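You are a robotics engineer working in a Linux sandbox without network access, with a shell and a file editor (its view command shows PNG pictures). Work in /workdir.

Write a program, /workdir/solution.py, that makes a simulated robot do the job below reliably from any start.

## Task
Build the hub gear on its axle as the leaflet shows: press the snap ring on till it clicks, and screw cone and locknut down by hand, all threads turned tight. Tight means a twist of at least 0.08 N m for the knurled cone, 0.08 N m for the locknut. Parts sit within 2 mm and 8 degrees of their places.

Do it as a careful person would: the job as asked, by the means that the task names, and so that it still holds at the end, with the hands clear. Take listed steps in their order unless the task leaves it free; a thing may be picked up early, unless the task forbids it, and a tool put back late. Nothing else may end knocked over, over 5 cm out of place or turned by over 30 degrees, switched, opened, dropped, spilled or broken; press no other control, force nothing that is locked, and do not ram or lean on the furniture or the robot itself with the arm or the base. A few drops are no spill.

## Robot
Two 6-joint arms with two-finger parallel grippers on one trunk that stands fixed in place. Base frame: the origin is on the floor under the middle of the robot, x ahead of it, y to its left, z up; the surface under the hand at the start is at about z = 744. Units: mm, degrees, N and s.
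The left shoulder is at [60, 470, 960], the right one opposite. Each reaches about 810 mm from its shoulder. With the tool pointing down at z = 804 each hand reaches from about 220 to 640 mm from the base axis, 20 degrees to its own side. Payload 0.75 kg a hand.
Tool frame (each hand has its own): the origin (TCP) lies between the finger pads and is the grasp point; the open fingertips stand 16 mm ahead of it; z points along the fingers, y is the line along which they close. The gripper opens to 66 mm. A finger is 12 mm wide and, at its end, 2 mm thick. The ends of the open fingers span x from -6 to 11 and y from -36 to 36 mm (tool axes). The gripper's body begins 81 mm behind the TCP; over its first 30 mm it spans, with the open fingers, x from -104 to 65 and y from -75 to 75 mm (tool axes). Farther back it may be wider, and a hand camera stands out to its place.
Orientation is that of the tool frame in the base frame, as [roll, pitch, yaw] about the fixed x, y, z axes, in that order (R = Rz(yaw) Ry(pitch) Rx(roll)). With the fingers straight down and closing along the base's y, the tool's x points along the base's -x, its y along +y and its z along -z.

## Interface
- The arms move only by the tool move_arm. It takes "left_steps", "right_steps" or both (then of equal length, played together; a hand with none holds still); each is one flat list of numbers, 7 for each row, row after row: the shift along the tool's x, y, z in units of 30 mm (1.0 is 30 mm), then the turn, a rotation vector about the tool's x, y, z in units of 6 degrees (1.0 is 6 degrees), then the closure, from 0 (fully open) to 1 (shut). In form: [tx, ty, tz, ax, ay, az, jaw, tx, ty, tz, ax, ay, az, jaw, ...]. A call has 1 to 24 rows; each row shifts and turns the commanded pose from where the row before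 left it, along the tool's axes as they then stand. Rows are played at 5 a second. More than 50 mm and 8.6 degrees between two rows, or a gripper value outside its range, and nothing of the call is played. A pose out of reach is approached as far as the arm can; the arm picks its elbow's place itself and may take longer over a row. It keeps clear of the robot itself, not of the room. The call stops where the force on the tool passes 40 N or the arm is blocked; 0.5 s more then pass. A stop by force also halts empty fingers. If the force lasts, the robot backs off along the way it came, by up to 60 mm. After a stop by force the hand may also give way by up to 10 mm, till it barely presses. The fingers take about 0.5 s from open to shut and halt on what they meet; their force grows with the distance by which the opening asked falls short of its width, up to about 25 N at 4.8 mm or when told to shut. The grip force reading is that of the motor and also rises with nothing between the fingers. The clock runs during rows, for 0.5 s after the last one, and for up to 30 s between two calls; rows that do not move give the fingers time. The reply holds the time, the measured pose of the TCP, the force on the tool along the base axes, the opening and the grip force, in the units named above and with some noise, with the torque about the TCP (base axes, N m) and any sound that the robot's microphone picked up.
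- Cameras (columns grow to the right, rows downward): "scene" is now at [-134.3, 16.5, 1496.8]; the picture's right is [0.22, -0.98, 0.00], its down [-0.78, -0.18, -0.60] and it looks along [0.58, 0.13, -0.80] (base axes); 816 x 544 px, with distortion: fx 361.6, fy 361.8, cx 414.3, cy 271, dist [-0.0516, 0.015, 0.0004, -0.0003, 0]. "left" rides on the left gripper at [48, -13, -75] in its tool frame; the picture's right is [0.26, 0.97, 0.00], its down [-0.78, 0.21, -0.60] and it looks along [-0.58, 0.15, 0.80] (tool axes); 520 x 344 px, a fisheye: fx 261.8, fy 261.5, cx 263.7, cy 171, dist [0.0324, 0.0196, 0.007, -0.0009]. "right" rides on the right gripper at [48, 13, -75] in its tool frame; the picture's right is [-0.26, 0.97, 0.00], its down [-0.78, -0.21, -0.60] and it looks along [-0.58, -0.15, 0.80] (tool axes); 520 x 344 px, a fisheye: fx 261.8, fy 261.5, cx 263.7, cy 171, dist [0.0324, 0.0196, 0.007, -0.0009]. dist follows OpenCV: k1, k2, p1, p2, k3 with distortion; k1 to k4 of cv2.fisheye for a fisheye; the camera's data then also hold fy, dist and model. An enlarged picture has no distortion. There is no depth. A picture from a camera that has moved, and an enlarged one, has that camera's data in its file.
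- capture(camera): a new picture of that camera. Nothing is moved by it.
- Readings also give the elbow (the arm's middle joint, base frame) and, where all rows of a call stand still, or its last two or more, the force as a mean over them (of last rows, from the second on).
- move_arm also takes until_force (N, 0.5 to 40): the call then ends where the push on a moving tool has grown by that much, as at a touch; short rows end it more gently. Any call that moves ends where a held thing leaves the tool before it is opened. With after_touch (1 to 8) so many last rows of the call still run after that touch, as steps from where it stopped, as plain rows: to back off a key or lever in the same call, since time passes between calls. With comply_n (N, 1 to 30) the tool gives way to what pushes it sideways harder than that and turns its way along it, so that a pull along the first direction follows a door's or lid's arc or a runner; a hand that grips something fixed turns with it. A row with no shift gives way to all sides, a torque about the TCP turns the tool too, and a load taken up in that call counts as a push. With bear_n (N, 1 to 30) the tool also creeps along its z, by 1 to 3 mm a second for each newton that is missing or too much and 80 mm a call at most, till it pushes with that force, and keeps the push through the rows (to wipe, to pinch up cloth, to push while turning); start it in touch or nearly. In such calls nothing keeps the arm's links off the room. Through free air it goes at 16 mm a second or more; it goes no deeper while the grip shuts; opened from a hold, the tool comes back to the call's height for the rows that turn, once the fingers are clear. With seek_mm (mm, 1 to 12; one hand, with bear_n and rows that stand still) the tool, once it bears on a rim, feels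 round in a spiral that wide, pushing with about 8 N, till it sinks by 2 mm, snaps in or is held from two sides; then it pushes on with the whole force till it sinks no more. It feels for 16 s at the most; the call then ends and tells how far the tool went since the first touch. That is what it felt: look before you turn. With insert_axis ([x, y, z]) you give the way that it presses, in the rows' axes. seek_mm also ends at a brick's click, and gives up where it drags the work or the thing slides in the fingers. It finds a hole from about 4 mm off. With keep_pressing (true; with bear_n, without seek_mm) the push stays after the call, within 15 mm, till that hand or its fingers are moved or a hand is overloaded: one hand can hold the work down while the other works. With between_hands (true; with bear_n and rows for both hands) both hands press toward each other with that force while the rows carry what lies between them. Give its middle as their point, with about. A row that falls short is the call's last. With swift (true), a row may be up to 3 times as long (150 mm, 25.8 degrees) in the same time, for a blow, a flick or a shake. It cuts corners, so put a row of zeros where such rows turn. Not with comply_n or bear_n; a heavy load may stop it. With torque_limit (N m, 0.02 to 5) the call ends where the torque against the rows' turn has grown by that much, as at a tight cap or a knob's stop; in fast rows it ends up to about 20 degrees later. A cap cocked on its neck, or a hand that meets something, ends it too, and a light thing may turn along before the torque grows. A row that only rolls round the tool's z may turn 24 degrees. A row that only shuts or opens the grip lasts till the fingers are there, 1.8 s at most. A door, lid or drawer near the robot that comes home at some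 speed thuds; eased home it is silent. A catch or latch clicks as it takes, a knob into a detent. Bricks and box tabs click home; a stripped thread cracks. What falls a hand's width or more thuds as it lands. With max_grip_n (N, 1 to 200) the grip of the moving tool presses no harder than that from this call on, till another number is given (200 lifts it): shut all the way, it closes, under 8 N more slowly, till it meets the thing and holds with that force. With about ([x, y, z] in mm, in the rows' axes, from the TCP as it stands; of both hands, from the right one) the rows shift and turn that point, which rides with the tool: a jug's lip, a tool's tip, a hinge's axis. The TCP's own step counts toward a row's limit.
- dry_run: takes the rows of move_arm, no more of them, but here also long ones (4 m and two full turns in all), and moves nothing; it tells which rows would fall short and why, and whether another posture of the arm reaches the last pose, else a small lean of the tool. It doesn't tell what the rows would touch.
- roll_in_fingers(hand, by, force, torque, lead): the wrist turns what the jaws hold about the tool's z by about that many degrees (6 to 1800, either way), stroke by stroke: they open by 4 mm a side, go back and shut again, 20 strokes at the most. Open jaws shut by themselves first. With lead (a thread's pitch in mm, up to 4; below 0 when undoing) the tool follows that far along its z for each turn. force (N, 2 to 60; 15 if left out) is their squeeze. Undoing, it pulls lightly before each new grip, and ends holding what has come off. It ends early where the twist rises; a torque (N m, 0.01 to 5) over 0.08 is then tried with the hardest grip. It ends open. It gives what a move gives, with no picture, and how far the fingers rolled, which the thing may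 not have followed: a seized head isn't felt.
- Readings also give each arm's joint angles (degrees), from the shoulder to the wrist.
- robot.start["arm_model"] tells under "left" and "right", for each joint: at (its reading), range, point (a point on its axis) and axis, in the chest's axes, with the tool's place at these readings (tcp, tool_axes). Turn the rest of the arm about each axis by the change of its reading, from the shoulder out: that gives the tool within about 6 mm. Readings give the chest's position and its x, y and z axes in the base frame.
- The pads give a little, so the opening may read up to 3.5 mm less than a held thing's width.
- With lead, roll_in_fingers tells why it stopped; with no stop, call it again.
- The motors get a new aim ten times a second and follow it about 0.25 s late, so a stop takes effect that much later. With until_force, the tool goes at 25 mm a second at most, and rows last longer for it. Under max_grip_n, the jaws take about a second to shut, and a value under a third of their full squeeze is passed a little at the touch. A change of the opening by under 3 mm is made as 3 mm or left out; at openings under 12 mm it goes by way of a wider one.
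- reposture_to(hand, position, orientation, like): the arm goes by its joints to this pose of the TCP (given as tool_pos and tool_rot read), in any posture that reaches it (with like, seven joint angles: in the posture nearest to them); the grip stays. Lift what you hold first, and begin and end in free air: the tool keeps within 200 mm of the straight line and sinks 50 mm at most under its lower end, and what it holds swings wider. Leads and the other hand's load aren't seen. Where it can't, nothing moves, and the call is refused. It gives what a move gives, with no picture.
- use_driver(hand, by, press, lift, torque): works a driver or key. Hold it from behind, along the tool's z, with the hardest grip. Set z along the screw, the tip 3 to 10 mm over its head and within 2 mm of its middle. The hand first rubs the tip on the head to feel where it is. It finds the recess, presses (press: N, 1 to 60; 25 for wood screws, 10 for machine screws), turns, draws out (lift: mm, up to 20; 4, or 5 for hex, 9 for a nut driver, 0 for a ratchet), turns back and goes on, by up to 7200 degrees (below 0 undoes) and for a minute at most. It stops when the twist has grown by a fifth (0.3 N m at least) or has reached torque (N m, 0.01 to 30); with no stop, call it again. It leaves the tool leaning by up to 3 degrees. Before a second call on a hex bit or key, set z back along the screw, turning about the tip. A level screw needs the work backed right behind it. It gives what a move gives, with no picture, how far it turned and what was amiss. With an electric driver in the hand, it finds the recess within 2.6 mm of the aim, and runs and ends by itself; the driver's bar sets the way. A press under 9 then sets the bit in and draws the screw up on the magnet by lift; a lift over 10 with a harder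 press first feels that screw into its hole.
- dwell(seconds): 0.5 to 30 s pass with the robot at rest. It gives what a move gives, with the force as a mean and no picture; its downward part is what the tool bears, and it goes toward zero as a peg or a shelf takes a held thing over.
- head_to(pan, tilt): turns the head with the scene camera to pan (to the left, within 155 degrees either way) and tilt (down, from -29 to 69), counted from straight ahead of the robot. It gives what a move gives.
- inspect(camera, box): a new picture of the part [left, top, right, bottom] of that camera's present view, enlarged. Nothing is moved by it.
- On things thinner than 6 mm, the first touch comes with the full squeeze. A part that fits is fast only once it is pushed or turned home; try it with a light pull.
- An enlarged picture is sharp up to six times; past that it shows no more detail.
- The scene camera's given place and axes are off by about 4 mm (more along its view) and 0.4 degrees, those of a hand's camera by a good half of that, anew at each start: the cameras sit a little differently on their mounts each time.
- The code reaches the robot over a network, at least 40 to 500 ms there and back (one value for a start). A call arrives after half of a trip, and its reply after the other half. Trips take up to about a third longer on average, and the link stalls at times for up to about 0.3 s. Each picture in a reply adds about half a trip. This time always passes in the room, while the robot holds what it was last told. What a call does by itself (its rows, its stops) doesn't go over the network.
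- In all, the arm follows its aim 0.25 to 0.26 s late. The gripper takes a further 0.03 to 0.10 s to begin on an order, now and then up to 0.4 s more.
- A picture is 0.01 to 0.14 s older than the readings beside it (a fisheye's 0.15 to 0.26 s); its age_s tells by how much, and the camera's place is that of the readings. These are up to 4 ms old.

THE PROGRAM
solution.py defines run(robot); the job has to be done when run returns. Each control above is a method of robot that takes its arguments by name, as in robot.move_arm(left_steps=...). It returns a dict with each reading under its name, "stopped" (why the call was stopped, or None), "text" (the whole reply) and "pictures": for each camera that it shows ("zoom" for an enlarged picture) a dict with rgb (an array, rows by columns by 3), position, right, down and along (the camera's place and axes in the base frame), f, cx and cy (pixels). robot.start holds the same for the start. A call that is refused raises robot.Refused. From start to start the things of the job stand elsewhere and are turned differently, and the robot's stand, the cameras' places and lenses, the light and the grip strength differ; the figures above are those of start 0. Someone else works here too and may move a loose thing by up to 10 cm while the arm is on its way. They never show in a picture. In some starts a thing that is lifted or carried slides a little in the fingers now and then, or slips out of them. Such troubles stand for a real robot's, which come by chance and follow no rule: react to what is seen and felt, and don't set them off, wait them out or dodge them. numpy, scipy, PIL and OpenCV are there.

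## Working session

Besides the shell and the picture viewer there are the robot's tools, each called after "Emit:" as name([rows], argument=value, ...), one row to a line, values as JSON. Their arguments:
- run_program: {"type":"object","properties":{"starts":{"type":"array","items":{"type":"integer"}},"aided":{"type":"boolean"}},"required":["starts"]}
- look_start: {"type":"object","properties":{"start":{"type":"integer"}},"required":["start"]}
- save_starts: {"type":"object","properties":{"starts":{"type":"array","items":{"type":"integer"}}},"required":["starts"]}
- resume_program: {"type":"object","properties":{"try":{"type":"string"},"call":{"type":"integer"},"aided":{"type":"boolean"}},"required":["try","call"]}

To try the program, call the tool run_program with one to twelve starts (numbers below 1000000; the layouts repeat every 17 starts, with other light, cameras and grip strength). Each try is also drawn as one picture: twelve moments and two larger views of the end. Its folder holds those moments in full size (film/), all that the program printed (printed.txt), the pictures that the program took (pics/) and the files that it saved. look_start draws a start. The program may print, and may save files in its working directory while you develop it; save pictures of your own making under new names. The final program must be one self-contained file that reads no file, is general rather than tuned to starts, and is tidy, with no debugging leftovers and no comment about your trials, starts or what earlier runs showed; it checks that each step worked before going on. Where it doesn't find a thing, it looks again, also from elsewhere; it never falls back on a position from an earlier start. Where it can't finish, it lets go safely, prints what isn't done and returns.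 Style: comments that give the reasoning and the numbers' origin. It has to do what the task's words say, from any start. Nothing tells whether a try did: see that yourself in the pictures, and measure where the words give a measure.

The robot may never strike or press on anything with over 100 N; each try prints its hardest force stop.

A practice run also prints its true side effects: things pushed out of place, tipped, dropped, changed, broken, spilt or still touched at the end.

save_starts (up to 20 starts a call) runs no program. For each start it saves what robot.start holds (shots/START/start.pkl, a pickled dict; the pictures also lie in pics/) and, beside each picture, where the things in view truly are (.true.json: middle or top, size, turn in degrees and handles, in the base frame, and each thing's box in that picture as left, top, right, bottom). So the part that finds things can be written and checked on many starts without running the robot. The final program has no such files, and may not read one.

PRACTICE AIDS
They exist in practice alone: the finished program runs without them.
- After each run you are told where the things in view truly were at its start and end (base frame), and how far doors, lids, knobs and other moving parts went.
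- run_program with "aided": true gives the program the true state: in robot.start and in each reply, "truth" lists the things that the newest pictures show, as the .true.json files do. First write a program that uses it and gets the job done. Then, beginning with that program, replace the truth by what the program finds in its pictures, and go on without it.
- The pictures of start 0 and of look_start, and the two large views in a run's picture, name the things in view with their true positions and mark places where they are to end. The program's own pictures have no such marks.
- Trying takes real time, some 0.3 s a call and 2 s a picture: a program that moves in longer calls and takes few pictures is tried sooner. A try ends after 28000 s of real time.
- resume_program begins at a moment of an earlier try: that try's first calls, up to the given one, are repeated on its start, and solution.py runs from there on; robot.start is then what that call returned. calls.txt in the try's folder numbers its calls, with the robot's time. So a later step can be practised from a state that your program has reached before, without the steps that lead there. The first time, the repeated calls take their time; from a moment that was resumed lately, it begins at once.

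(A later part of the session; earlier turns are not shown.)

View /tmp/m1.jpg

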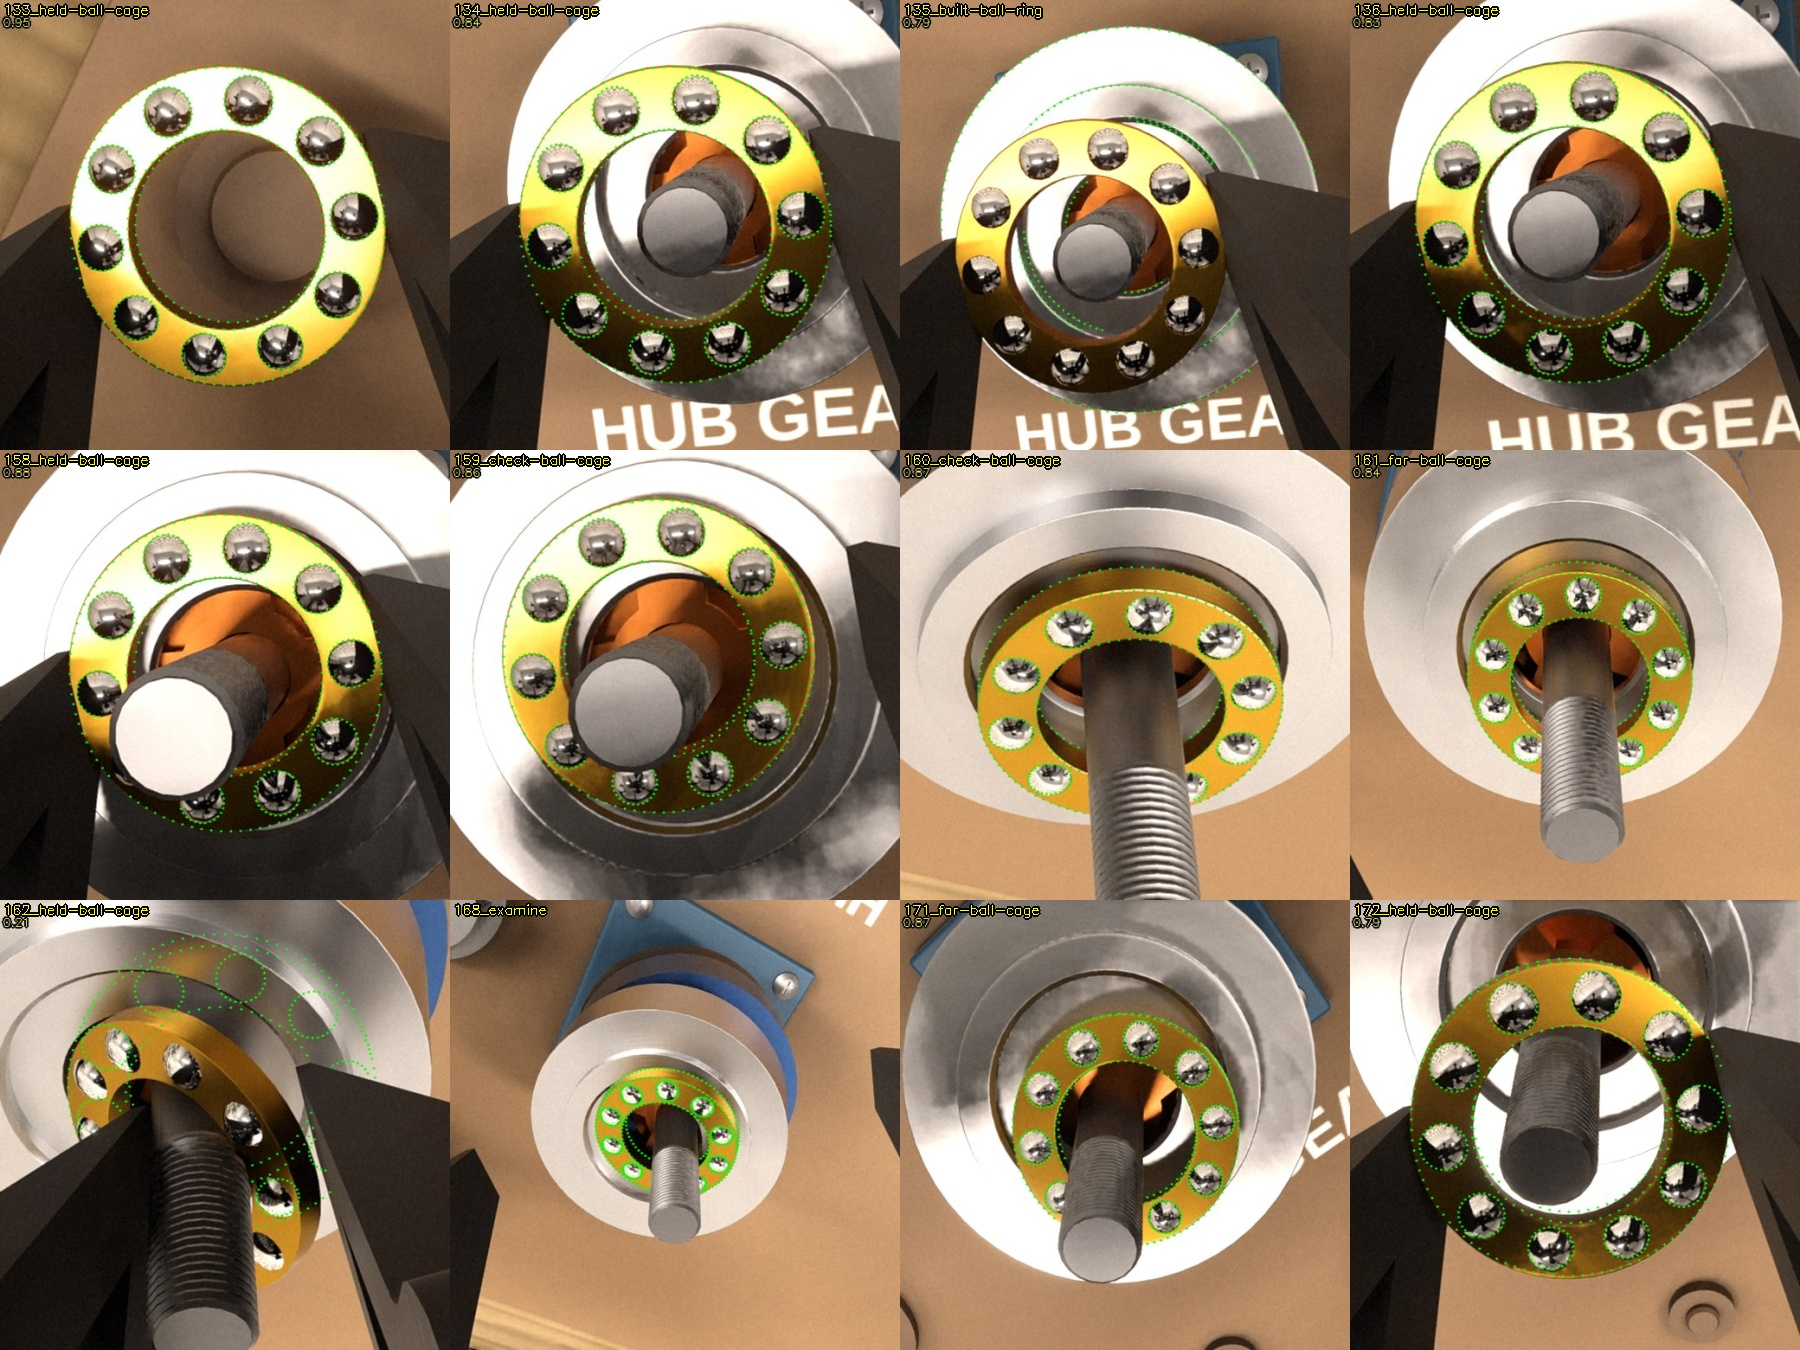

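```bash
cd /workdir; awk '/pick three-lug/,/pick snap/' runs/057_start69/log.txt | cut -c1-170 | head -90
```

```text
  pick three-lug sprocket right cost 5.5 b 125 tilt 14 turn 120 lift 0.0 slope 0
    redo [ 1.4 -0.8  0.6] [ 0.3 -0.2 -0.2] [-1.   0.9  0.9]
    approach [ 1.4 -0.1  1.4] [0.4 0.7 0.5] [ 0.   0.1 -0.6] [-0.5 -1.8  0.4] elbow 60 [0.13 0.14 1.  ] 1.0
    shut: miss [ 0.72 -1.75  0.36] 
    shut: width 55.4 of 57
    held three-lug sprocket score 0.89 w 55.4 [ 0.3   0.24 -0.69  1.23 -0.15 -0.08]
    held three-lug sprocket score 0.87 w 55.4 [ 0.03  0.   -0.03 -0.01  0.01  0.  ]
    built sprocket driver score 0.80 [  -0.96   -0.37   -0.47   -0.46    0.25 -119.98]
    approach [-1.9  1.2 -2.9] [-1.4 -0.8  0.7] [-0.3 -0.6  1. ] [ 0.8 -0.5  1.8] elbow 67 [-0.01  0.14  1.  ] 0.8
    sink 8:0.0 3:3.1 2:4.5 [2.16 1.35]
    attempt 0: above 6.3 lift 0.0 mouth 7
    held three-lug sprocket score 0.87 w 55.4 [ 0.02  0.01 -0.    0.01  0.28  0.02]
    built sprocket driver score 0.80 [  -0.94   -0.07    0.08   -0.5     0.25 -119.86]
    redo [ 0.7 -0.1  1.4] [-0.3  0.8  0.9] [-1.7 -0.1 -0.5]
    approach [-2.  -0.5  2. ] [-1.   0.2  0.1] [-0.1 -0.5 -0.7] [0.8 0.2 0.3] elbow 67 [-0.01  0.14  1.  ] 0.7
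    sink 6:0.0 2:3.7 [0.95 1.28]
    attempt 1: above 5.5 lift 0.0 mouth 7
    held three-lug sprocket score 0.87 w 55.4 [ 0.01 -0.   -0.   -0.    0.17  0.02]
    built sprocket driver score 0.80 [  -0.59   -0.01   -0.51   -0.27   -0.33 -120.07]
    approach [-1.1  1.4  0.4] [-0.5 -1.6  0.9] [ 0.8 -0.8  0.1] [0.3 0.1 0.5] elbow 68 [-0.    0.14  1.  ] 0.8
    sink 7:0.0 2:4.3 [1.44 1.79]
    attempt 2: above 6.4 lift 0.0 mouth 7
    held three-lug sprocket score 0.87 w 55.4 [ 0.01 -0.   -0.03  0.    0.51  0.03]
    built sprocket driver score 0.81 [  -0.82   -0.1     0.04   -0.48    0.22 -119.72]
    approach [-1.4  1.8  1.2] [-0.5  0.1  0.2] [ 0.8 -0.7  0.1] [ 1.4  0.1 -0. ] elbow 69 [-0.    0.14  1.  ] 0.8
    sink 6:0.0 1:4.2 [0.88 1.67]
    attempt 3: above 5.7 lift 0.0 mouth 7
    held three-lug sprocket score 0.87 w 55.4 [ 0.01  0.   -0.02  0.01  0.41  0.02]
    built sprocket driver score 0.79 [  -0.63   -0.14   -0.5    -0.31   -0.45 -119.76]
    approach [-0.8  1.9  1.1] [0.  0.3 0.5] [ 0.2 -0.1  0.2] [ 0.2 -0.6  0.7] elbow 69 [0.   0.14 1.  ] 0.8
    sink 7:0.0 2:4.4 1:5.8 [2.76 1.27]
    attempt 4: above 6.3 lift 0.0 mouth 7
    held three-lug sprocket score 0.87 w 55.4 [ 0.02  0.   -0.02 -0.02  0.4   0.02]
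    built sprocket driver score 0.79 [  -0.56   -0.04   -0.66   -0.31   -0.48 -120.06]
    approach [-0.1 -1.3  1.1] [-0.2 -0.5  1.3] [-0.8  0.3  0.7] [-0.2 -0.1  0.6] elbow 70 [0.   0.14 1.  ] 0.7
    sink 7:0.0 2:4.4 0:5.9 [1.02 1.42]
    attempt 5: above 6.4 lift 0.0 mouth 7
    held three-lug sprocket score 0.87 w 55.4 [ 0.02 -0.   -0.03  0.03  0.62  0.03]
    built sprocket driver score 0.79 [  -0.96   -0.06    0.07   -0.39    0.24 -119.32]
    approach [0.5 0.9 0.8] [ 0.8  1.2 -0.4] [ 0.4 -0.1 -0.4] [-0.1 -1.5  0.3] elbow 71 [0.   0.14 1.  ] 0.6
    sink 6:0.0 2:3.9 -0:5.9 [1.77 0.06]
    attempt 6: above 5.5 lift 0.0 mouth 7
    held three-lug sprocket score 0.87 w 55.4 [ 0.01  0.   -0.01  0.01 -0.03  0.01]
    built sprocket driver score 0.77 [  -0.44   -0.15   -0.53   -0.31   -0.53 -119.75]
    redo [-0.2  0.7 -1.6] [0.2 0.1 0.4] [ 0.8 -1.2  0.6]
    approach [-0.7 -0.7 -0. ] [-0.3  0.1  1.5] [0.1 0.8 0.7] [0.6 0.9 0.5] elbow 70 [0.01 0.14 1.  ] 0.4
    sink 6:0.0 2:4.2 0:5.9 [1.99 3.95]
    attempt 7: above 6.0 lift 0.0 mouth 7
    held three-lug sprocket score 0.87 w 55.4 [ 0.03 -0.   -0.04  0.    1.12  0.03]
    built sprocket driver score 0.79 [  -0.79    0.01   -0.24   -0.45    0.16 -119.38]
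    approach [0.7 0.8 1.2] [0.6 0.5 1. ] [-0.8 -0.   0.2] [ 0.3 -0.1  0.4] elbow 73 [0.01 0.14 1.  ] 0.6
    sink 6:0.0 2:4.4 -1:7.3 [0.32 0.94]
    attempt 8: above 6.0 lift 0.0 mouth 7
    held three-lug sprocket score 0.87 w 55.4 [ 0.01  0.01 -0.03  0.05 -0.89 -0.02]
    built sprocket driver score 0.79 [  -0.92   -0.01   -0.08   -0.5     0.17 -119.33]
    approach [ 0.8 -0.3  1. ] [-0.7  0.5  1.2] [-0.3  0.2 -0.5] [-0.6 -0.9  0.6] elbow 71 [0.01 0.14 1.  ] 0.6
    sink 7:0.0 2:3.9 -2:7.3 [3.86 0.99]
    attempt 9: above 5.7 lift 0.0 mouth 7
    held three-lug sprocket score 0.87 w 55.4 [ 0.02 -0.   -0.03  0.02  0.72  0.03]
    built sprocket driver score 0.78 [  -0.48    0.06   -0.41   -0.29   -0.53 -119.31]
    redo [ 0.7 -0.9  2.8] [-0.3  0.3  0.1] [0.7 1.1 0.1]
    approach [2.3 0.3 2.6] [ 0.5 -0.3  1.2] [-0.6  0.1 -0. ] [-0.5 -0.5  0.8] elbow 72 [0.01 0.14 1.  ] 0.4
    sink 7:0.0 2:4.0 -1:7.0 [0.77 1.7 ]
    attempt 10: above 5.7 lift 0.0 mouth 7
    held three-lug sprocket score 0.87 w 55.4 [ 0.08 -0.   -0.18  0.27  1.12  0.13]
    built sprocket driver score 0.80 [  -0.96    0.16   -0.06   -0.42    0.11 -118.35]
    approach [1.4 1.1 1.5] [-0.4  0.2  0.6] [0.2 0.9 0.4] [0.  1.3 0.1] elbow 74 [0.02 0.14 1.  ] 0.3
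    sink 6:0.0 2:3.9 -2:1.3 [ 0.25 -1.02]
    attempt 11: above -0.7 lift 0.0 mouth 7
    held three-lug sprocket score 0.87 w 55.4 [-0.02 -0.   -0.01  0.11 -1.5  -0.04]
    check three-lug sprocket score 0.91 [ 0.88  0.05  0.99  0.1  -0.06  0.09]
== checkpoint 17_1135 call 1135
  choose snap ring direct 5.3 pick 2.5 seat 2.6 lean 1
    loose snap ring score 0.95 lean 0 [ 1.74 -1.3   0.72] [ 332.12 -191.47  755.69]
    loose snap ring score 0.91 lean 1 [ 0.89 -0.34 -1.33] [ 333.02 -191.81  754.36]
  pick snap ring right cost 5.6 b 162 tilt 14 turn 90 lift 1.5 slope 0
```

```bash
cd /workdir; for s in 69 73; do awk '/pick bronze/,/pick ball ring/' runs/057_start$s/log.txt | cut -c1-170 | head -40; echo; done; grep -B16 -A22 "NOT SEATED pawl" runs/057_start70/log.txt | cut -c1-170; grep -B14 -A14 "no hand can take the pawl" runs/057_start65/log.txt | cut -c1-170
```

```text
  pick bronze clutch right cost 4.1 b 102 tilt -10 turn 180 lift 2.0 slope 0
    approach [ 0.5 -2.   1. ] [0.2 0.6 0.9] [0.1 0.  0.9] [-0.   0.2 -0.3] elbow 59 [ 0.14 -0.14  1.  ] 0.5
    shut: miss [-0.17  0.05 -0.33] 
    shut: width 20.7 of 22
    held bronze clutch score 0.68 w 20.7 [-0.01  0.24 -0.17 -0.72  0.22  4.51]
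    held bronze clutch score 0.70 w 20.7 [ 0.01  0.04 -0.06 -0.09 -0.05 -0.08]
    stand 0.85 n 146 [ 0.19 -0.29  0.47 -0.02 -0.01 -0.07]
    approach [ 1.5 -0.7 -0.8] [-0.1 -0.  -1.4] [0.2 0.2 1.3] [0.3 0.6 1.4] elbow 60 [-0.07  0.14  1.  ] 0.5
    sink 52:0.0 48:-0.6 43:0.8 40:1.2 36:1.0 33:1.3 30:1.7 27:2.0 24:1.5 21:2.0 19:2.2 17:2.0 14:2.3 12:1.9 9:1.6 6:2.3 4:3.4 3:2.7 1:2.9 -0:3.2 -2:2.9 -3:4.5 [-0.01 -0.6
    attempt 0: above 1.4 lift 2.0 mouth 54
    held bronze clutch score 0.69 w 20.7 [ 0.04 -0.05 -0.03  0.28  0.15 -0.05]
    check bronze clutch score 0.69 [-0.28 -0.48  4.94 -3.77 -0.27 -0.44]
    check bronze clutch score 0.75 [-0.56  0.22  5.28 -3.88 -0.27  4.09]
NOT SEATED bronze clutch
== checkpoint 11_676 call 676
  choose bronze clutch direct 4.9 pick 2.3 seat 2.6 lean 4
    loose bronze clutch score 0.66 lean 3 [ 0.15 -0.83 -0.67] [429.37 -32.9  809.99]
  pick bronze clutch right cost 5.1 b 102 tilt -10 turn 180 lift 2.0 slope 0
    approach [ 1.2 -1.6  4.6] [-0.7 -0.9  1.1] [-0.  -0.1 -1. ] [0.6 0.9 0.2] elbow 59 [0.02 0.14 1.  ] 0.6
    shut: miss [-0.32  1.    0.16] 
    shut: width 20.6 of 22
    held bronze clutch score 0.63 w 20.6 [ 0.27  0.03 -0.59  1.62  0.03  0.3 ]
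    held bronze clutch score 0.68 w 20.6 [-0.    0.03 -0.06 -0.11 -0.19 -0.12]
    stand 0.88 n 147 [ 0.02 -0.32  0.47  0.01  0.02 -0.01]
    approach [-0.4 -0.9  2. ] [0.1 0.  0.6] [-0.6  0.7 -0.9] [-1.4  0.5  0.1] elbow 59 [-0.08  0.14  1.  ] 0.8
    sink 51:0.0 [-1.27 -0.81]
    attempt 0: above 51.1 lift 2.0 mouth 54
    held bronze clutch score 0.68 w 20.6 [ 0.04  0.05 -0.16 -0.1  -0.01 -0.07]
    stand 0.88 n 140 [ 0.06 -0.38  0.52  0.02  0.   -0.04]
    approach [-1.  -1.8 -0.7] [-0.4 -1.   0.8] [ 0.4 -0.1  0.7] [ 0.9  0.8 -0.2] elbow 57 [-0.08  0.14  1.  ] 0.9
    sink 51:0.0 46:3.3 45:0.3 41:-1.2 36:-0.4 32:-0.3 27:-0.6 23:-0.4 18:0.2 14:0.3 10:-0.6 5:0.3 1:-0.1 -0:0.8 [0.14 0.09]
    attempt 1: above 0.6 lift 2.0 mouth 54
    held bronze clutch score 0.65 w 20.6 [-0.05  0.06 -0.17 -0.74 -0.34 -0.11]
    check bronze clutch score 0.70 [-0.17  0.25  0.61  0.08 -0.17 -0.39]
== checkpoint 12_731 call 731
  choose ball ring direct 4.3 pick 2.1 seat 1.6 lean 0
    loose ball ring score 0.70 lean 0 [-0.09  0.32 -0.56] [523.29  13.11 744.17]
  pick ball ring left cost 4.3 b 318 tilt 26 turn 258 lift 0.0 slope 0

  pick bronze clutch right cost 3.8 b 102 tilt 14 turn 0 lift 2.0 slope 0
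    approach [0.1 1.8 1.3] [ 0.6  0.  -0.4] [-0.1  0.4 -0.5] [-0.3 -0.8 -0.5] elbow 65 [0.15 0.14 1.  ] 0.7
    shut: miss [ 0.44 -0.7  -0.5 ] 
    shut: width 20.7 of 22
    held bronze clutch score 0.75 w 20.7 [-0.08  0.35  0.09 -0.24 -0.98  4.66]
    held bronze clutch score 0.74 w 20.7 [ 0.   -0.02  0.09  0.05  0.05 -0.05]
    stand 0.79 n 156 [-0.69  0.4   0.38  0.06  0.02 -0.  ]
    approach [-1.5 -0.8 -2.8] [-1.1  0.2 -0.2] [0.2 1.1 0.1] [ 0.6 -0.2  0.9] elbow 58 [-0.08  0.14  1.  ] 0.5
    sink 52:0.0 47:2.5 45:0.4 41:1.3 38:-0.0 34:1.0 30:1.3 27:1.2 24:1.4 21:1.3 17:1.1 14:0.8 10:1.0 7:1.0 3:1.3 0:2.0 -2:3.8 [ 0.65 -0.32]
    attempt 0: above 1.5 lift 2.0 mouth 54
    held bronze clutch score 0.74 w 20.7 [ 0.26 -0.1  -0.17 -0.44  1.69 -5.29]
    check bronze clutch score 0.73 [ 0.28 -0.32  4.49 -2.16  0.17  0.09]
    check bronze clutch score 0.65 [ 0.1  -0.45  4.45 -2.32  0.2   0.15]
NOT SEATED bronze clutch
== checkpoint 11_667 call 667
  choose bronze clutch direct 4.1 pick 1.9 seat 2.2 lean 2
    loose bronze clutch score 0.75 lean 2 [ 0.14 -0.4   0.32] [485.4  -76.17 810.94]
  pick bronze clutch right cost 4.2 b 276 tilt -10 turn 0 lift 2.0 slope 0
    approach [-0.1  1.  -0.9] [ 0.6 -0.3  1.5] [0.1 0.3 0.7] [ 0.2 -0.   0.8] elbow 57 [0.01 0.14 1.  ] 0.5
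    shut: miss [0.17 0.11 0.8 ] 
    shut: width 20.3 of 22
    held bronze clutch score 0.66 w 20.3 [ 0.08  0.24  0.59  0.03  0.05 -0.31]
    held bronze clutch score 0.70 w 20.3 [-0.08 -0.03  0.14 -0.07 -0.24 -0.04]
    stand 0.81 n 171 [ 0.17 -0.53 -0.01 -0.01 -0.01 -0.08]
    redo [-1.2 -0.3 -1. ] [-1.6  0.4 -1.9] [-2.5 -0.6 -3. ]
    approach [-0.5  0.8  1.6] [ 0.6 -0.7  0.5] [-0.5 -0.  -0.1] [-0.2  0.5 -0.7] elbow 57 [-0.09  0.14  1.  ] 0.5
    sink 50:0.0 46:0.3 42:0.4 38:0.7 34:0.1 29:0.4 25:0.1 21:-0.7 16:-0.7 12:-0.1 7:-1.0 3:-0.6 0:0.6 [0.28 0.3 ]
    attempt 0: above 0.6 lift 2.0 mouth 54
    held bronze clutch score 0.61 w 20.3 [ 0.03 -0.13 -0.18  0.52 -0.03  0.28]
    check bronze clutch score 0.65 [-0.25  0.36  0.75 -0.12 -0.18  4.35]
== checkpoint 12_712 call 712
  choose ball ring direct 7.5 pick 4.0 seat 1.6 lean 0
    loose ball ring score 0.80 lean 0 [ 0.14  0.35 -1.14] [589.19  -3.24 744.5 ]
  pick ball ring left cost 7.9 b 132 tilt -40 turn 252 lift 0.0 slope 0

== checkpoint 09_609 call 609
  choose pawl direct 2.7 pick 0.9 seat 1.6 lean 0
    loose pawl score 0.87 lean 0 [ 0.59 -0.61 -0.11] [ 513.37 -179.93  745.68]
  pick pawl right cost 2.7 b 270 tilt 8 turn 0 lift 0.0 slope 0
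    approach [ 0.6  1.3 -1.3] [ 0.2 -0.1  0.7] [ 0.8 -0.9  0.6] [-0.3 -0.4  1. ] elbow 73 [0.17 0.14 1.  ] 0.4
    shut: miss [-0.11 -0.5   1.05] 
    shut: width 13.9 of 14.95
    held pawl score 0.79 w 13.9 [ 0.01  0.13  0.67  0.1  -0.09  0.25]
    held pawl score 0.75 w 13.9 [-0.02 -0.03  0.24 -0.49  0.12 -0.14]
    built gear ring score 0.77 [  -1.29   -1.32   -0.87   -0.1     0.16 -179.79]
    approach [-0.6 -1.3  0.3] [-0.1 -0.4  1.6] [0.  0.6 0.9] [0.3 1.1 0.8] elbow 62 [0.01 0.14 1.  ] 0.3
    sink 5:0.0 0:-0.4 -2:2.0 [1.13 2.13]
    attempt 0: above -0.5 lift 0.0 mouth 5
    held pawl score 0.64 w 13.9 [-0.31 -0.08  0.21 -0.   -0.98 -0.09]
    check pawl score 0.84 [ 1.29  2.98  2.53 -0.4  -0.09 -1.09]
    check pawl score 0.74 [ 2.11  2.79  1.82 -0.56 -0.16 -1.68]
NOT SEATED pawl
== checkpoint 09_646 call 646
  choose pawl direct 3.6 pick 1.9 seat 1.7 lean 1
    loose pawl score 0.84 lean 1 [-0.2   0.29  0.41] [462.24 -76.8  807.17]
  pick pawl right cost 3.4 b 270 tilt 8 turn 0 lift 0.0 slope 0
    approach [ 0.4 -0.5 -0.9] [ 0.7 -0.   1.6] [-0.5 -1.  -0.6] [0.2 0.1 0.1] elbow 61 [ 0.02 -0.14  1.  ] 0.5
    shut: miss [0.08 0.17 0.14] 
    shut: width 13.9 of 14.95
    held pawl score 0.79 w 13.9 [ 0.37  0.04  0.78 -0.05  0.16  0.01]
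    held pawl score 0.81 w 13.9 [-0.04 -0.02  0.09  0.01  0.03  0.13]
    built gear ring score 0.74 [ -0.36   0.97  -0.6    0.03  -0.2  178.59]
    approach [0.1 0.9 1.9] [0.2 1.3 0.4] [ 0.7 -0.4 -1.1] [0.6 0.3 1. ] elbow 61 [0.01 0.14 1.  ] 0.5
    sink 5:0.0 0:-0.1 -2:1.8 [ 0.89 -0.03]
    attempt 0: above -0.7 lift 0.0 mouth 5
    held pawl score 0.68 w 13.9 [-0.19 -0.01 -0.06  0.17 -0.93  0.11]
    check pawl score 0.84 [ 0.57  0.51  2.24 -0.1  -0.18 -0.  ]
    built gear ring score 0.70 [ -0.     1.09  -0.7    0.18  -0.09 177.53]
== checkpoint 10_681 call 681
  choose pawl direct 3.4 pick 0.8 seat 2.3 lean 0
    loose pawl score 0.93 lean 0 [ 0.32 -0.02 -0.08] [ 445.48 -153.78  745.69]
  pick pawl right cost 3.4 b 270 tilt -16 turn 0 lift 0.0 slope 0
    approach [ 0.8 -0.2 -1.3] [ 1.6 -1.1  1.6] [-1.   0.5  0.6] [-0.7 -0.1 -0.3] elbow 72 [ 0.18 -0.14  1.  ] 0.5
    shut: miss [-0.54 -0.48 -0.25] 
    approach [0.5 0.1 0.5] [ 1.  -0.9  0.8] [-0.2  0.3 -0.2] [-0.1 -0.5 -0. ] elbow 71 [ 0.17 -0.14  1.  ] 0.7
    shut: miss [-0.45 -0.14 -0.01] 
    shut: width 13.8 of 14.95
    held pawl score 0.75 w 13.8 [-0.25 -0.16  0.31 -0.38 -0.13  0.17]
    held pawl score 0.73 w 13.8 [ 0.06 -0.01 -0.05  0.07  0.15  0.19]
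    built gear ring score 0.73 [  -0.78   -0.51   -0.68   -0.02   -0.24 -179.74]
    approach [-0.1 -0.   0.6] [0.6 0.5 0.6] [0.7 0.4 0.3] [ 0.1 -0.2 -0.1] elbow 68 [0.03 0.14 1.  ] 0.8
    sink 4:0.0 -1:0.8 -2:2.4 [ 0.41 -0.34]
    attempt 0: above -0.1 lift 0.0 mouth 5
    held pawl score 0.75 w 13.8 [-0.04 -0.1   0.13  0.35  0.01  0.27]
    check pawl score 0.76 [ 0.78 -0.41  2.99  0.12 -0.15  0.28]
    built gear ring score 0.69 [ -0.53  -0.58  -0.43   1.05  -0.47 179.77]
== checkpoint 10_521 call 521
  choose pawl direct inf pick 3.0 seat 1.6 lean 57
Trouble: no hand can take the pawl to its place.
== checkpoint t_521 call 521
   lost ['pawl']
   found pawl 1.09 [-64.13  99.64  -0.03] -53 0
   examine [367.82 169.27 751.31] [('pawl', 243, np.float64(0.86), 2, array([368., 170., 750.]))]
   missing []
  choose pawl direct 4.6 pick 1.3 seat 1.6 lean 2
    loose pawl score 0.88 lean 0 [-0.05  0.5   0.06] [368.07 170.43 743.92]
  pick pawl left cost 4.1 b 270 tilt 2 turn 0 lift 0.0 slope 0
    approach [0.7 0.7 0.3] [ 0.1  1.  -0.5] [ 0.4 -0.4  0.3] [-0.1 -0.3 -0. ] elbow 101 [0.22 0.14 1.  ] 0.8
    shut: miss [-0.25 -0.18 -0.04] 
    shut: width 13.8 of 14.95
    held pawl score 0.79 w 13.8 [-0.09 -0.26  0.23  0.04 -0.04 -0.17]
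    held pawl score 0.75 w 13.8 [ 0.04  0.05  0.06 -0.09  0.08  0.08]
    built gear ring score 0.80 [ -0.82  -0.62  -0.94   0.1    0.15 179.97]
```

```bash
cd /workdir; cat src/60_bench.py; cat src/70_survey.py
```

```text
# ---------------------------------------------------------------------------------------------
# The bench as it is known, and the choice of grips that keep the hand clear of all that is on it.
# ---------------------------------------------------------------------------------------------

TILTS = np.arange(-178, 180, 6)  # of the hand in the part's frame; the large ones are for toppled parts
MOST_LEAN = 51  # beyond this the hand's camera or its motor would meet the mat, but for a tall part
PLATFORM = (180, 838)  # the front edge (x) and top (z) of the plate that the arms stand on
AXLE_POSTS = [(0, 0, 44, 5), (0, 0, 22.6, 24), (0, 0, 13.1, 25.5), (0, 0, 9.4, SUN_TOP), (0, 0, AXLE_RADIUS, AXLE_TOP)]


@cache
def hand_points(width):
    """Points on the outside of the hand at this opening (tool frame), from its outlines in pictures."""
    points = []
    levels = np.array([(-74, -22, 24, 8, 28), (-48, -26, 34, 6.6, 28), (-30, -18, 24, 4.4, 24), (0, -8, 13.4, 1.5, 10),
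                       (16.2, -1.4, 8.7, 0, 1.6)])
    for z in (16.2, 14, 11, 8, 4, 0, -5, -10, -16, -23, -30, -39, -48, -60, -72):
        x0, x1, inner, outer = (np.interp(z, levels[:, 0], levels[:, k]) for k in range(1, 5))
        for y in (inner, outer):
            points += [(x, side * (width / 2 + y), z) for x in np.linspace(x0, x1, int((x1 - x0) / 6) + 3) for side in (-1, 1)]
    for xs, ys, z in (((-22, 22), (-77, 77), -75), ((37, 70), (-24, 24), -65), ((70, 70), (-24, 24), -90),
                      ((-110, -45), (-25, 25), -90), ((-110, -110), (-25, 25), -130)):
        points += [(x, y, z) for x in np.arange(xs[0], xs[1] + 1, 11) for y in np.arange(ys[0], ys[1] + 1, 9.6)]
    return np.array(points)


def opening_for(width, gap=5.0):
    """Below 12 mm the jaws would go by way of a wider opening anyway."""
    return float(np.clip(width + 2 * gap, 14, OPENING))


def grip_pose(kind, grip, tilt):
    """The tool's pose in the part's frame. A tilted finger is put on with its lower corner, the
    more so on a thin part."""
    R = hand_rotation(grip.bearing, tilt, 0, grip.slope)
    corner = np.clip(tilt / 10, -2.5, 2.5) * (1.4 if kind.height < 4 else abs(tilt) < 30)
    return pose([*grip.point, kind.tip] - R @ (PADS + [corner, 0, -grip.past]), R)


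@cache
def grip_poses(kind):
    return np.array([[grip_pose(kind, grip, tilt) for tilt in TILTS] for grip in kind.grips])


class Part:
    def __init__(self, kind):
        self.kind, self.T, self.seat = kind, None, None  # no pose while it is held or lost

    @property
    def built(self):
        return self.seat is not None


class Bench:
    def __init__(self, axle):
        self.axle = axle
        self.parts = [Part(kind) for kind in KINDS for _ in range(kind.count)]

    def known(self, but=None):
        return [p for p in self.parts if p.T is not None and p is not but]

    def family(self, part):
        """A part with all that is built onto it."""
        return [part] + [p for other in self.known() if other.built and other.seat.host is part for p in self.family(other)]

    def move(self, part, T):
        change = T @ inverse(part.T)
        for member in self.family(part):
            member.T = change @ member.T

    def hiders(self, view, point, radius, but=()):
        """The things that may stand between a camera and what lies within a radius of a point."""
        eye = view.camera[:3, 3]

        def near(middle, size):
            t = np.clip((middle - eye) @ (point - eye) / norm(point - eye) ** 2, 0, 1)
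            return norm(eye + t * (point - eye) - middle) < size + radius

        things = [(p.kind.shape, p.T, 0.3) for p in self.known()
                  if p not in but and near(p.T[:3, 3], p.kind.radius + p.kind.height)]
        return things + [(AXLE, self.axle, 0.3)] * bool(near(apply(self.axle, [0, 0, 50]), 75))

    def posts(self, but=None):
        rows = [(*apply(self.axle, [x, y, 0])[:2], r, self.axle[2, 3] + top) for x, y, r, top in AXLE_POSTS]
        for _, x, y, radius, seat, stub, top in PEGS:
            at = apply(self.axle, [x, y, 0])
            rows += [(*at[:2], radius, at[2] + seat), (*at[:2], stub, at[2] + top)]
        for p in self.known(but):
            slope, rise = math.sin(lean_of(p.T) * DEG), abs(p.T[2, 2])
            for x, y, r, top in p.kind.posts:
                at = apply(p.T, [x, y, top / 2])
                rows.append((*at[:2], r + top / 2 * slope + 1.5 * (not p.built), at[2] + top / 2 * rise + r * slope))
        return np.array(rows)

    def clearance(self, points, but=None):
        """For each set of points, its least distance from anything. Grazing a top does less harm than
        running into a side, and heights are known well, so a mm above a top counts as three."""
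        points = np.asarray(points, np.float32)
        local = (points - self.axle[:3, 3]) @ self.axle[:3, :3]
        x, y, z = np.moveaxis(local, -1, 0)
        least = 2 * z + 1
        least = np.minimum(least, (165 + 0.55 * z - x) / 1.15)  # the leaflets lean back by 30 degrees
        least = np.minimum(least, np.maximum(y - MAT[1][0] + 30, z - 25))  # the other kit, to the right
        least = np.minimum(least, np.maximum(points[..., 0] - PLATFORM[0], points[..., 2] - PLATFORM[1]))
        low, high = points.reshape(-1, 3).min(0) - 10, points.reshape(-1, 3).max(0) + 10
        for px, py, r, top in self.posts(but):
            if low[0] - r < px < high[0] + r and low[1] - r < py < high[1] + r and top > low[2]:
                near = points[..., 2] < top + 5
                p = points[near]
                least[near] = np.minimum(least[near], np.maximum(np.hypot(p[:, 0] - px, p[:, 1] - py) - r, 2 * (p[:, 2] - top) + 1))
        return least.min(-1)

    def inside(self, kind, T):
        """Whether a part at T would lie in the room that a known thing takes up."""
        points = apply(T, kind.shape.edges(1e4 * UP)[0])
        return any(shape.holds(apply(inverse(place), points)).mean() > 0.2 or
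                   shape is kind.shape and norm((place - T)[:3, 3]) < 4 for shape, place in
                   [(AXLE, self.axle)] + [(p.kind.shape, p.T) for p in self.known()])

    def over_axle(self, tools):
        """For tool poses, whether the axle would reach into the wrist or the gripper's motor."""
        axle = apply(self.axle, [[0, 0, z] for z in range(60, int(AXLE_TOP) + 9, 8)])
        x, y, z = np.moveaxis((axle - tools[..., None, :3, 3]) @ tools[..., :3, :3], -1, 0)
        return ((z < -90) & (np.abs(y) < 40) & (x < 60) & (x > np.where(z < -140, -55, -118))).any(-1)

    def grip_costs(self, arms, part, T, rise=40.0, lifts=(0, 2.5), gap=5.0, care=1.0):
        """How bad each (arm, grip, tilt) is for a part that stands at T, and by how much the hand
        has to stay higher for it. The hand has to be able to rise straight up from there."""
        kind = part.kind
        tools = shifted(T, max(0, self.axle[2, 3] - kind.lowest(T)) * UP) @ grip_poses(kind)
        lean = np.arccos(np.clip(-tools[..., 2, 2], -1, 1)) / DEG
        risen = tools + pose([0, 0, rise]) - np.eye(4)
        rooms = np.array([np.minimum(arm.room(tools), arm.room(risen)) for arm in arms])
        cost, lift = np.full(tools.shape[:2], np.inf), np.zeros(tools.shape[:2])
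        widths = np.array([grip.width for grip in kind.grips])[:, None]
        # The fingers close about level, or they would wring the part.
        slopes = np.abs(np.arcsin(tools[..., 2, 1]) / DEG) - np.array([abs(grip.slope) for grip in kind.grips])[:, None]
        steep = lean < MOST_LEAN + 10 * (kind is DRIVER and lean_of(T) > 45)
        for width in np.unique(widths):
            use = (rooms.max(0) > 0) & (widths == width) & steep & (slopes < 25) & ~self.over_axle(tools)
            if not use.any():
                continue
            hand = np.vstack([hand_points(width), hand_points(opening_for(width, gap))[:140]])
            cloud = hand @ np.swapaxes(tools[use][:, :3, :3], 1, 2) + tools[use][:, None, :3, 3]
            for height in lifts:
                clear = self.clearance(cloud + height * UP, part)
                new = np.where(clear > 1, 5 / np.clip(clear, 1, 10) + 0.25 * height, np.inf)
                lift[use] = np.where(new < cost[use], height, lift[use])
                cost[use] = np.minimum(new, cost[use])
        # The axle should not stand between the camera and the part.
        sight, to_axle = (tools @ pose([48, 0, -75]))[..., :2, 3] - T[:2, 3], self.axle[:2, 3] - T[:2, 3]
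        along = np.clip((sight @ to_axle) / (sight ** 2).sum(-1), 0, 0.6)[..., None]
        hidden = (np.linalg.norm(along * sight - to_axle, axis=-1) < 11) & (norm(to_axle) > 11)
        # A stretched arm lands less precisely: to 0.3 mm at an elbow angle of 70, to 1 mm at 35.
        stretch = np.array([np.nan_to_num(75 - joints(arm.side, tools)[..., 2]).clip(0) / 30 for arm in arms])
        cost = cost + 8 / (np.clip(rooms, 0, 30) + 3) + (lean / 31) ** 2 + 8 * np.abs(tools[..., 2, 1])
        # A toppled part tends to squirt out of a sloping grip, so that is its last resort.
        cost = cost + 20 * (lean_of(T) > 45) * np.array([grip.slope != 0 for grip in kind.grips])[:, None]
        return np.where(rooms > 0, cost + care * (stretch ** 2 + hidden) / 2, np.inf), lift

    def free_spots(self, part):
        """Places on the mat where a part can be laid, each with the room around it."""
        spots = level_grid(self.axle, *(np.add(span, (1, -1) * np.array(part.kind.radius + 6)) for span in MAT), 0, 7)
        spots, posts = spots.reshape(-1, 3), self.posts(part)
        gaps = (np.linalg.norm(spots[:, None, :2] - posts[:, :2], axis=2) - posts[:, 2]).min(1) - part.kind.radius
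        return [(spot, gap) for spot, gap in zip(spots, gaps) if gap > 4]


# ---------------------------------------------------------------------------------------------
# Moving about and keeping track of the parts.
# ---------------------------------------------------------------------------------------------

CRUISE = TABLE + AXLE_TOP + 22  # nothing that the hand has or holds travels lower than this


class Cell:
    """The robot at the bench: it travels, looks, and knows where the parts are."""

    def __init__(self, robot):
        self.robot = robot
        self.arms = [Arm(robot, side) for side in SHOULDERS]
        self.bench = self.scene = self.scene_fix = None
        self.first_views = []  # the head's pictures of the untouched bench, to tell later what has changed
        self.refuted = []  # (kind, place) where a close look found no such part

    def start(self):
        for arm in self.arms:
            arm.jump(arm.rest_pose)
        calibration = Calibration(self.arms, self.seek_axle())
        for arm in self.arms:
            self.bench = Bench(calibration.axle)
            seen = 0
            for k, T in enumerate(calibration.viewpoints(arm)):
                self.travel(arm, T, rest=4)
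                if sum(a is arm for a, _ in calibration.fingers) < 1 + (k > 2):
                    calibration.see_fingers(arm)
                seen += calibration.see_stand(arm)
                calibration.solve()
            if seen < 4:
                raise Trouble(f"the {arm.side} hand's camera does not make out the axle stand")
            print(arm.side, arm.errors, calibration.axle[:3, 3], np.abs(calibration.left).max())  #dbg
            self.park(arm)
        self.bench = Bench(calibration.axle)
        self.stands = [(a.side, q, T) for a, q, T in calibration.stands], [(a.side, T) for a, T in calibration.fingers]  #dbg
        self.align_head()
        self.survey()

    def face(self, point):
        way = point - self.robot.start["pictures"]["scene"]["position"]
        reply = self.robot.head_to(pan=heading(way), tilt=min(69, heading([norm(way[:2]), -way[2]])))
        self.scene = reply["pictures"].get("scene") or self.robot.capture(camera="scene")["pictures"]["scene"]
        self.scene_fix = np.eye(4)

    def scene_view(self, points):
        box = box_around(self.scene, self.scene_fix @ camera_pose(self.scene), points, 2)
        picture = self.robot.inspect(camera="scene", box=box)["pictures"]["zoom"]
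        return View(picture, self.scene_fix @ camera_pose(picture))

    def seek_axle(self):
        """Look over all of the bench that the arms can reach, the middle first."""
        for y in (0, 300, -300):
            self.face(np.array([450, y, TABLE]))
            axle = find_axle(self.scene_view([[450 + a, y + b, TABLE] for a, b in rectangle(260, 310)]))
            if axle is not None:
                self.face(axle[:3, 3])
                return axle
        raise Trouble("the axle stand was not found")

    def raised(self, arm, T, height=CRUISE):
        """The pose over T with all of the hand above a height. Where that is too far off, the hand
        leans outward."""
        points = arm.outline(OPENING)
        out = unit((T[:3, 3] - SHOULDERS[arm.side]) * [1, 1, 0])
        least = min(28, np.nan_to_num(joints(arm.side, T)[2], nan=28) - 0.1)
        for lean in range(0, 60, 2):
            high = turned(T, lean * np.cross(out, UP), apply(T, PADS))
            high = shifted(high, max(0, height - apply(high, points)[:, 2].min()) * UP)
            if joints(arm.side, high)[2] > least:
                return high
        raise Trouble("a pose is out of reach")

    def ascent(self, arm, T):
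        """Joint readings from a pose up to cruising height."""
        lowest = apply(T, arm.outline(OPENING))[:, 2].min()
        heights = np.linspace(lowest, CRUISE, max(int((CRUISE - lowest) / 20), 0) + 2)
        return [arm.readings_for(self.raised(arm, T, height)) for height in heights]

    def travel(self, arm, goal, opening=None, rest=2):
        """Up to cruising height, across by the joints, and straight down."""
        path, down = self.ascent(arm, arm.wanted)[1:], self.ascent(arm, goal)[::-1]
        start, end = path[-1], down[0]
        length = norm(arm.true_pose(start)[:3, 3] - arm.true_pose(end)[:3, 3])
        count = int(max((np.abs(end - start) / [4, 4, 4, 8, 8, 8]).max(), length / 35)) + 1
        across = [arm.readings_for(self.raised(arm, arm.true_pose(start + (end - start) * k / count)))
                  for k in range(count + 1)]
        if opening and self.bench.clearance(apply(arm.wanted, hand_points(opening))) < 7:
            arm.go(path, rest=0)  # there is no room to open the fingers down here
            path = []
        # The arm cuts corners, so it pauses at both.
        arm.go(path + across + down, opening, rest)
        if arm.astray():
            arm.jump(goal)

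    def park(self, arm):
        if norm(arm.tool[:3, 3] - arm.rest_pose[:3, 3]) > 30:
            self.travel(arm, arm.rest_pose, rest=0)

    def take(self, arm):
        """Clear the space for this arm."""
        for other in self.arms:
            if other is not arm:
                self.park(other)

    def forget(self, part, why):
        self.refuted.append((part.kind, part.kind.middle(part.T)))
        part.T = None
        raise Trouble(why)

    def distrust(self, kind, T):
        """A find has to fit the better, the more often one in that place has come to nothing."""
        return 0.1 * sum(k is kind and norm(place - kind.middle(T)) < 8 for k, place in self.refuted)

    def taken(self, kind, T):
        return any(norm((p.kind.middle(p.T) - kind.middle(T))[:2]) < 0.8 * (p.kind.radius + kind.radius)
                   for p in self.bench.known())

    def note(self, found):
        """Give the best of the candidates to the parts whose places are not known. Pins and pawls come
        last, since a corner of a larger part can look like one."""
        for merit, kind, T in sorted(found, key=lambda f: (f[1] in SLIM, -f[0])):
            lost = [p for p in self.bench.parts if p.kind is kind and p.T is None]
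            on_stand = np.abs(apply(inverse(self.bench.axle), kind.middle(T))[:2]).max() < 32
            merit -= self.distrust(kind, T)
            if lost and merit > {PIN: 0.88, PLANET: 0.68}.get(kind, 0.82) and not self.taken(kind, T) and not on_stand:
                lost[0].T = T
                print(f'   found {kind.name} {merit:.2f}', apply(inverse(self.bench.axle), T[:3, 3]), round(yaw_of(T)), round(lean_of(T)))  #dbg

    def missing(self):
        return [kind for kind in KINDS if any(p.kind is kind and p.T is None for p in self.bench.parts)]

    def align_head(self):
        """Correct the head camera's given pose, so that it sees the axle where the hands do."""
        axle = self.bench.axle
        view = self.scene_view(apply(axle, [[x, y, z] for x, y in rectangle(50, 50) for z in (0, 110)]))
        T = slide(view, AXLE, [axle], 25, shrink=1)
        T = refine([(view, ())], AXLE, T, spread(8, 0.3, 0.6, 5), axle, reaches=(3, 2, 2)).T
        self.scene_fix = axle @ inverse(T)

    def standing(self):
        return [(AXLE, self.bench.axle, 0.5)] + [(p.kind.shape, p.T, 0.5) for p in self.bench.known()]

    def visit(self, point, distance, tried=()):
        """Bring a hand's camera to where it has a clear view of a point, some 45 degrees from the
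        places that have been tried. Returns that arm, or None if the point is too far off."""
        best = (np.inf, None, None)
        for arm, tilt, roll, more in product(self.arms, range(-20, 45, 10), range(-135, 136, 45), (0, 40, 80)):
            R = hand_rotation(heading(point - SHOULDERS[arm.side]), tilt, roll)
            T = viewpoint(arm, R, point, distance + more)
            eye = (T @ arm.mount())[:3, 3]
            cost = 1 - unit(eye - point)[2] + more / 100 + abs(roll) / 1000 + 1 / max(arm.room(T), 0.1)
            cost += sum(5 * max(unit(eye - point) @ unit(other - point) - 0.7, 0) for other in tried)
            if arm.room(T) > 2 and cost < best[0] and self.bench.clearance(apply(T, hand_points(OPENING))) > 15:
                cost += 2 * any(shape.hides(apply(inverse(place), [point + 8 * unit(eye - point)]),
                                            apply(inverse(place), eye), 3)[0] for shape, place, _ in self.standing())
                best = (cost, arm, T) if cost < best[0] and not self.bench.over_axle(T) else best
        if best[1] is not None:
            self.take(best[1])
            self.travel(best[1], best[2], OPENING)
        return best[1]

    def examine(self, point, floors, doubt, looks=2):
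        """Look from several sides for a missing part, in any attitude, on these levels around a point."""
        bench, sights, found = self.bench, [], []
        size = doubt + max(math.hypot(kind.radius, kind.height / 2) for kind in self.missing())
        for _ in range(looks):
            arm = self.visit(point, 120 + size / 2, [view.camera[:3, 3] for view, _ in sights])
            view = arm and arm.look(point, size)
            if view is not None:
                sights.append((view, bench.hiders(view, point, size) + [arm.fingers(1)]))
                dump('examine', arm, view, self.missing()[0], pose(point), sights[-1][1], (floors, doubt, [k.name for k in self.missing()]))  #dbg
        for kind in self.missing() if sights else ():
            # What is wide enough to go over the axle can also stay hanging on it.
            hangs = [bench.axle[2, 3] + AXLE_TOP - 8] * (looks > 2 and kind.radius > 9.5)
            found.append((*locate_fallen(sights, kind, point, [*floors, *hangs], doubt, lambda T: not bench.inside(kind, T)), kind))
        print('   examine', point, [(k.name, round(e), round(s, 2), round(lean_of(T)), k.middle(T).round()) for e, s, T, k in found if s])  #dbg
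        for view, hiders in sights: show('examine', view, [(k.shape, T, hiders) for e, s, T, k in found if s])  #dbg
        for _, score, T, kind in sorted(found, key=lambda f: -f[0]):
            if score and score - self.distrust(kind, T) > 0.48:
                next(p for p in bench.parts if p.kind is kind and p.T is None).T = T
                return

    def sweep(self):
        """Go over the mat and its borders with the hands' cameras, for what the head does not see.
        Returns the places where something may lie that has toppled, the likeliest first."""
        bench, hints = self.bench, []
        for x, y in product((-160, -20, 110), (0, 140, -140)):
            point = apply(bench.axle, [x, y, 0])
            arm = self.missing() and self.visit(point, 270)
            view = arm and arm.look([point + polar(130, a) for a in range(0, 360, 45)], 1)
            if view:
                hiders = self.standing() + [arm.fingers(2)]
                found = spot(view, bench.axle, self.missing(), hiders)
                self.note(found)
                if PIN in self.missing():
                    contrast, T = lying_pin([(view, hiders)], point, [point[2]], 140, 1.0)
                    found.append((2 * contrast, PIN, T))
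                hints += [(merit, kind.middle(T)) for merit, kind, T in found if merit > 0.55 and not self.taken(kind, T)]
                show('search', view, [(p.kind.shape, p.T) for p in bench.known()])  #dbg
        return [place for _, place in sorted(hints, key=lambda hint: -hint[0])[:8]]

    def survey(self):
        """Find the parts that are missing or have moved: first from the head, then with the hands."""
        bench, floor = self.bench, self.bench.axle[2, 3]
        for arm in self.arms:
            self.park(arm)
        boxes = [(x - 20, y, 122, 142) for x, y in rectangle(85, 105)] + [(-20, 0, 300, 450)]
        views = [self.scene_view(apply(bench.axle, [[x + a, y + b, 5] for a, b in rectangle(*half)])) for x, y, *half in boxes]
        pairs, self.first_views = list(zip(views, self.first_views)), self.first_views or views
        places = []
        for view, before in pairs[:4]:
            changed = changes(view, before)
            for part in bench.known():
                patch = changed[footprint(view, apply(part.T, part.kind.rims))]
                if not part.built and patch.size > 40 and patch.mean() > 0.25:
                    places.append(part.kind.middle(part.T))
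                    part.T = None
        lost = [p for p in bench.parts if p.T is None]
        print('   lost', [p.kind.name for p in lost])  #dbg
        self.note([found for view in views[:4] for found in spot(view, bench.axle, self.missing(), self.standing())])
        # What has moved may have fallen, so the head's guess only tells where to look.
        for part in lost:
            if pairs and part.T is not None:
                places.insert(0, part.kind.middle(part.T))
                part.T = None
        for view, before in pairs: show('change', View(dict(rgb=view.rgb * (0.5 + 0.5 * changes(view, before)[..., None]), f=1, cx=0, cy=0), np.eye(4)))  #dbg
        examined = []

        def search(places):
            for place in places:
                near = examined + [p.kind.middle(p.T) for p in lost if p.T is not None]
                if self.missing() and all(norm((place - other)[:2]) > 11 for other in near) and place[2] < floor + 30:
                    examined.append(place)
                    self.examine(place, floor + np.array([-4, 0, 4]), 14)  # the table, the mat, or a peg

        search(places)
        # The hub is a likely place, as parts are held over it the longest.
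        top = max([floor + 30] + [p.T[2, 3] + p.kind.height for p in bench.known() if p.built])
        if pairs and self.missing():
            self.examine(apply(bench.axle, [0, 0, top - floor]), np.arange(top, top - 22, -2), 32, 3)
        search([place for view, before in pairs for place in strays(view, before, bench)[:4]])
        search(self.sweep())
        print('   missing', [k.name for k in self.missing()])  #dbg
```

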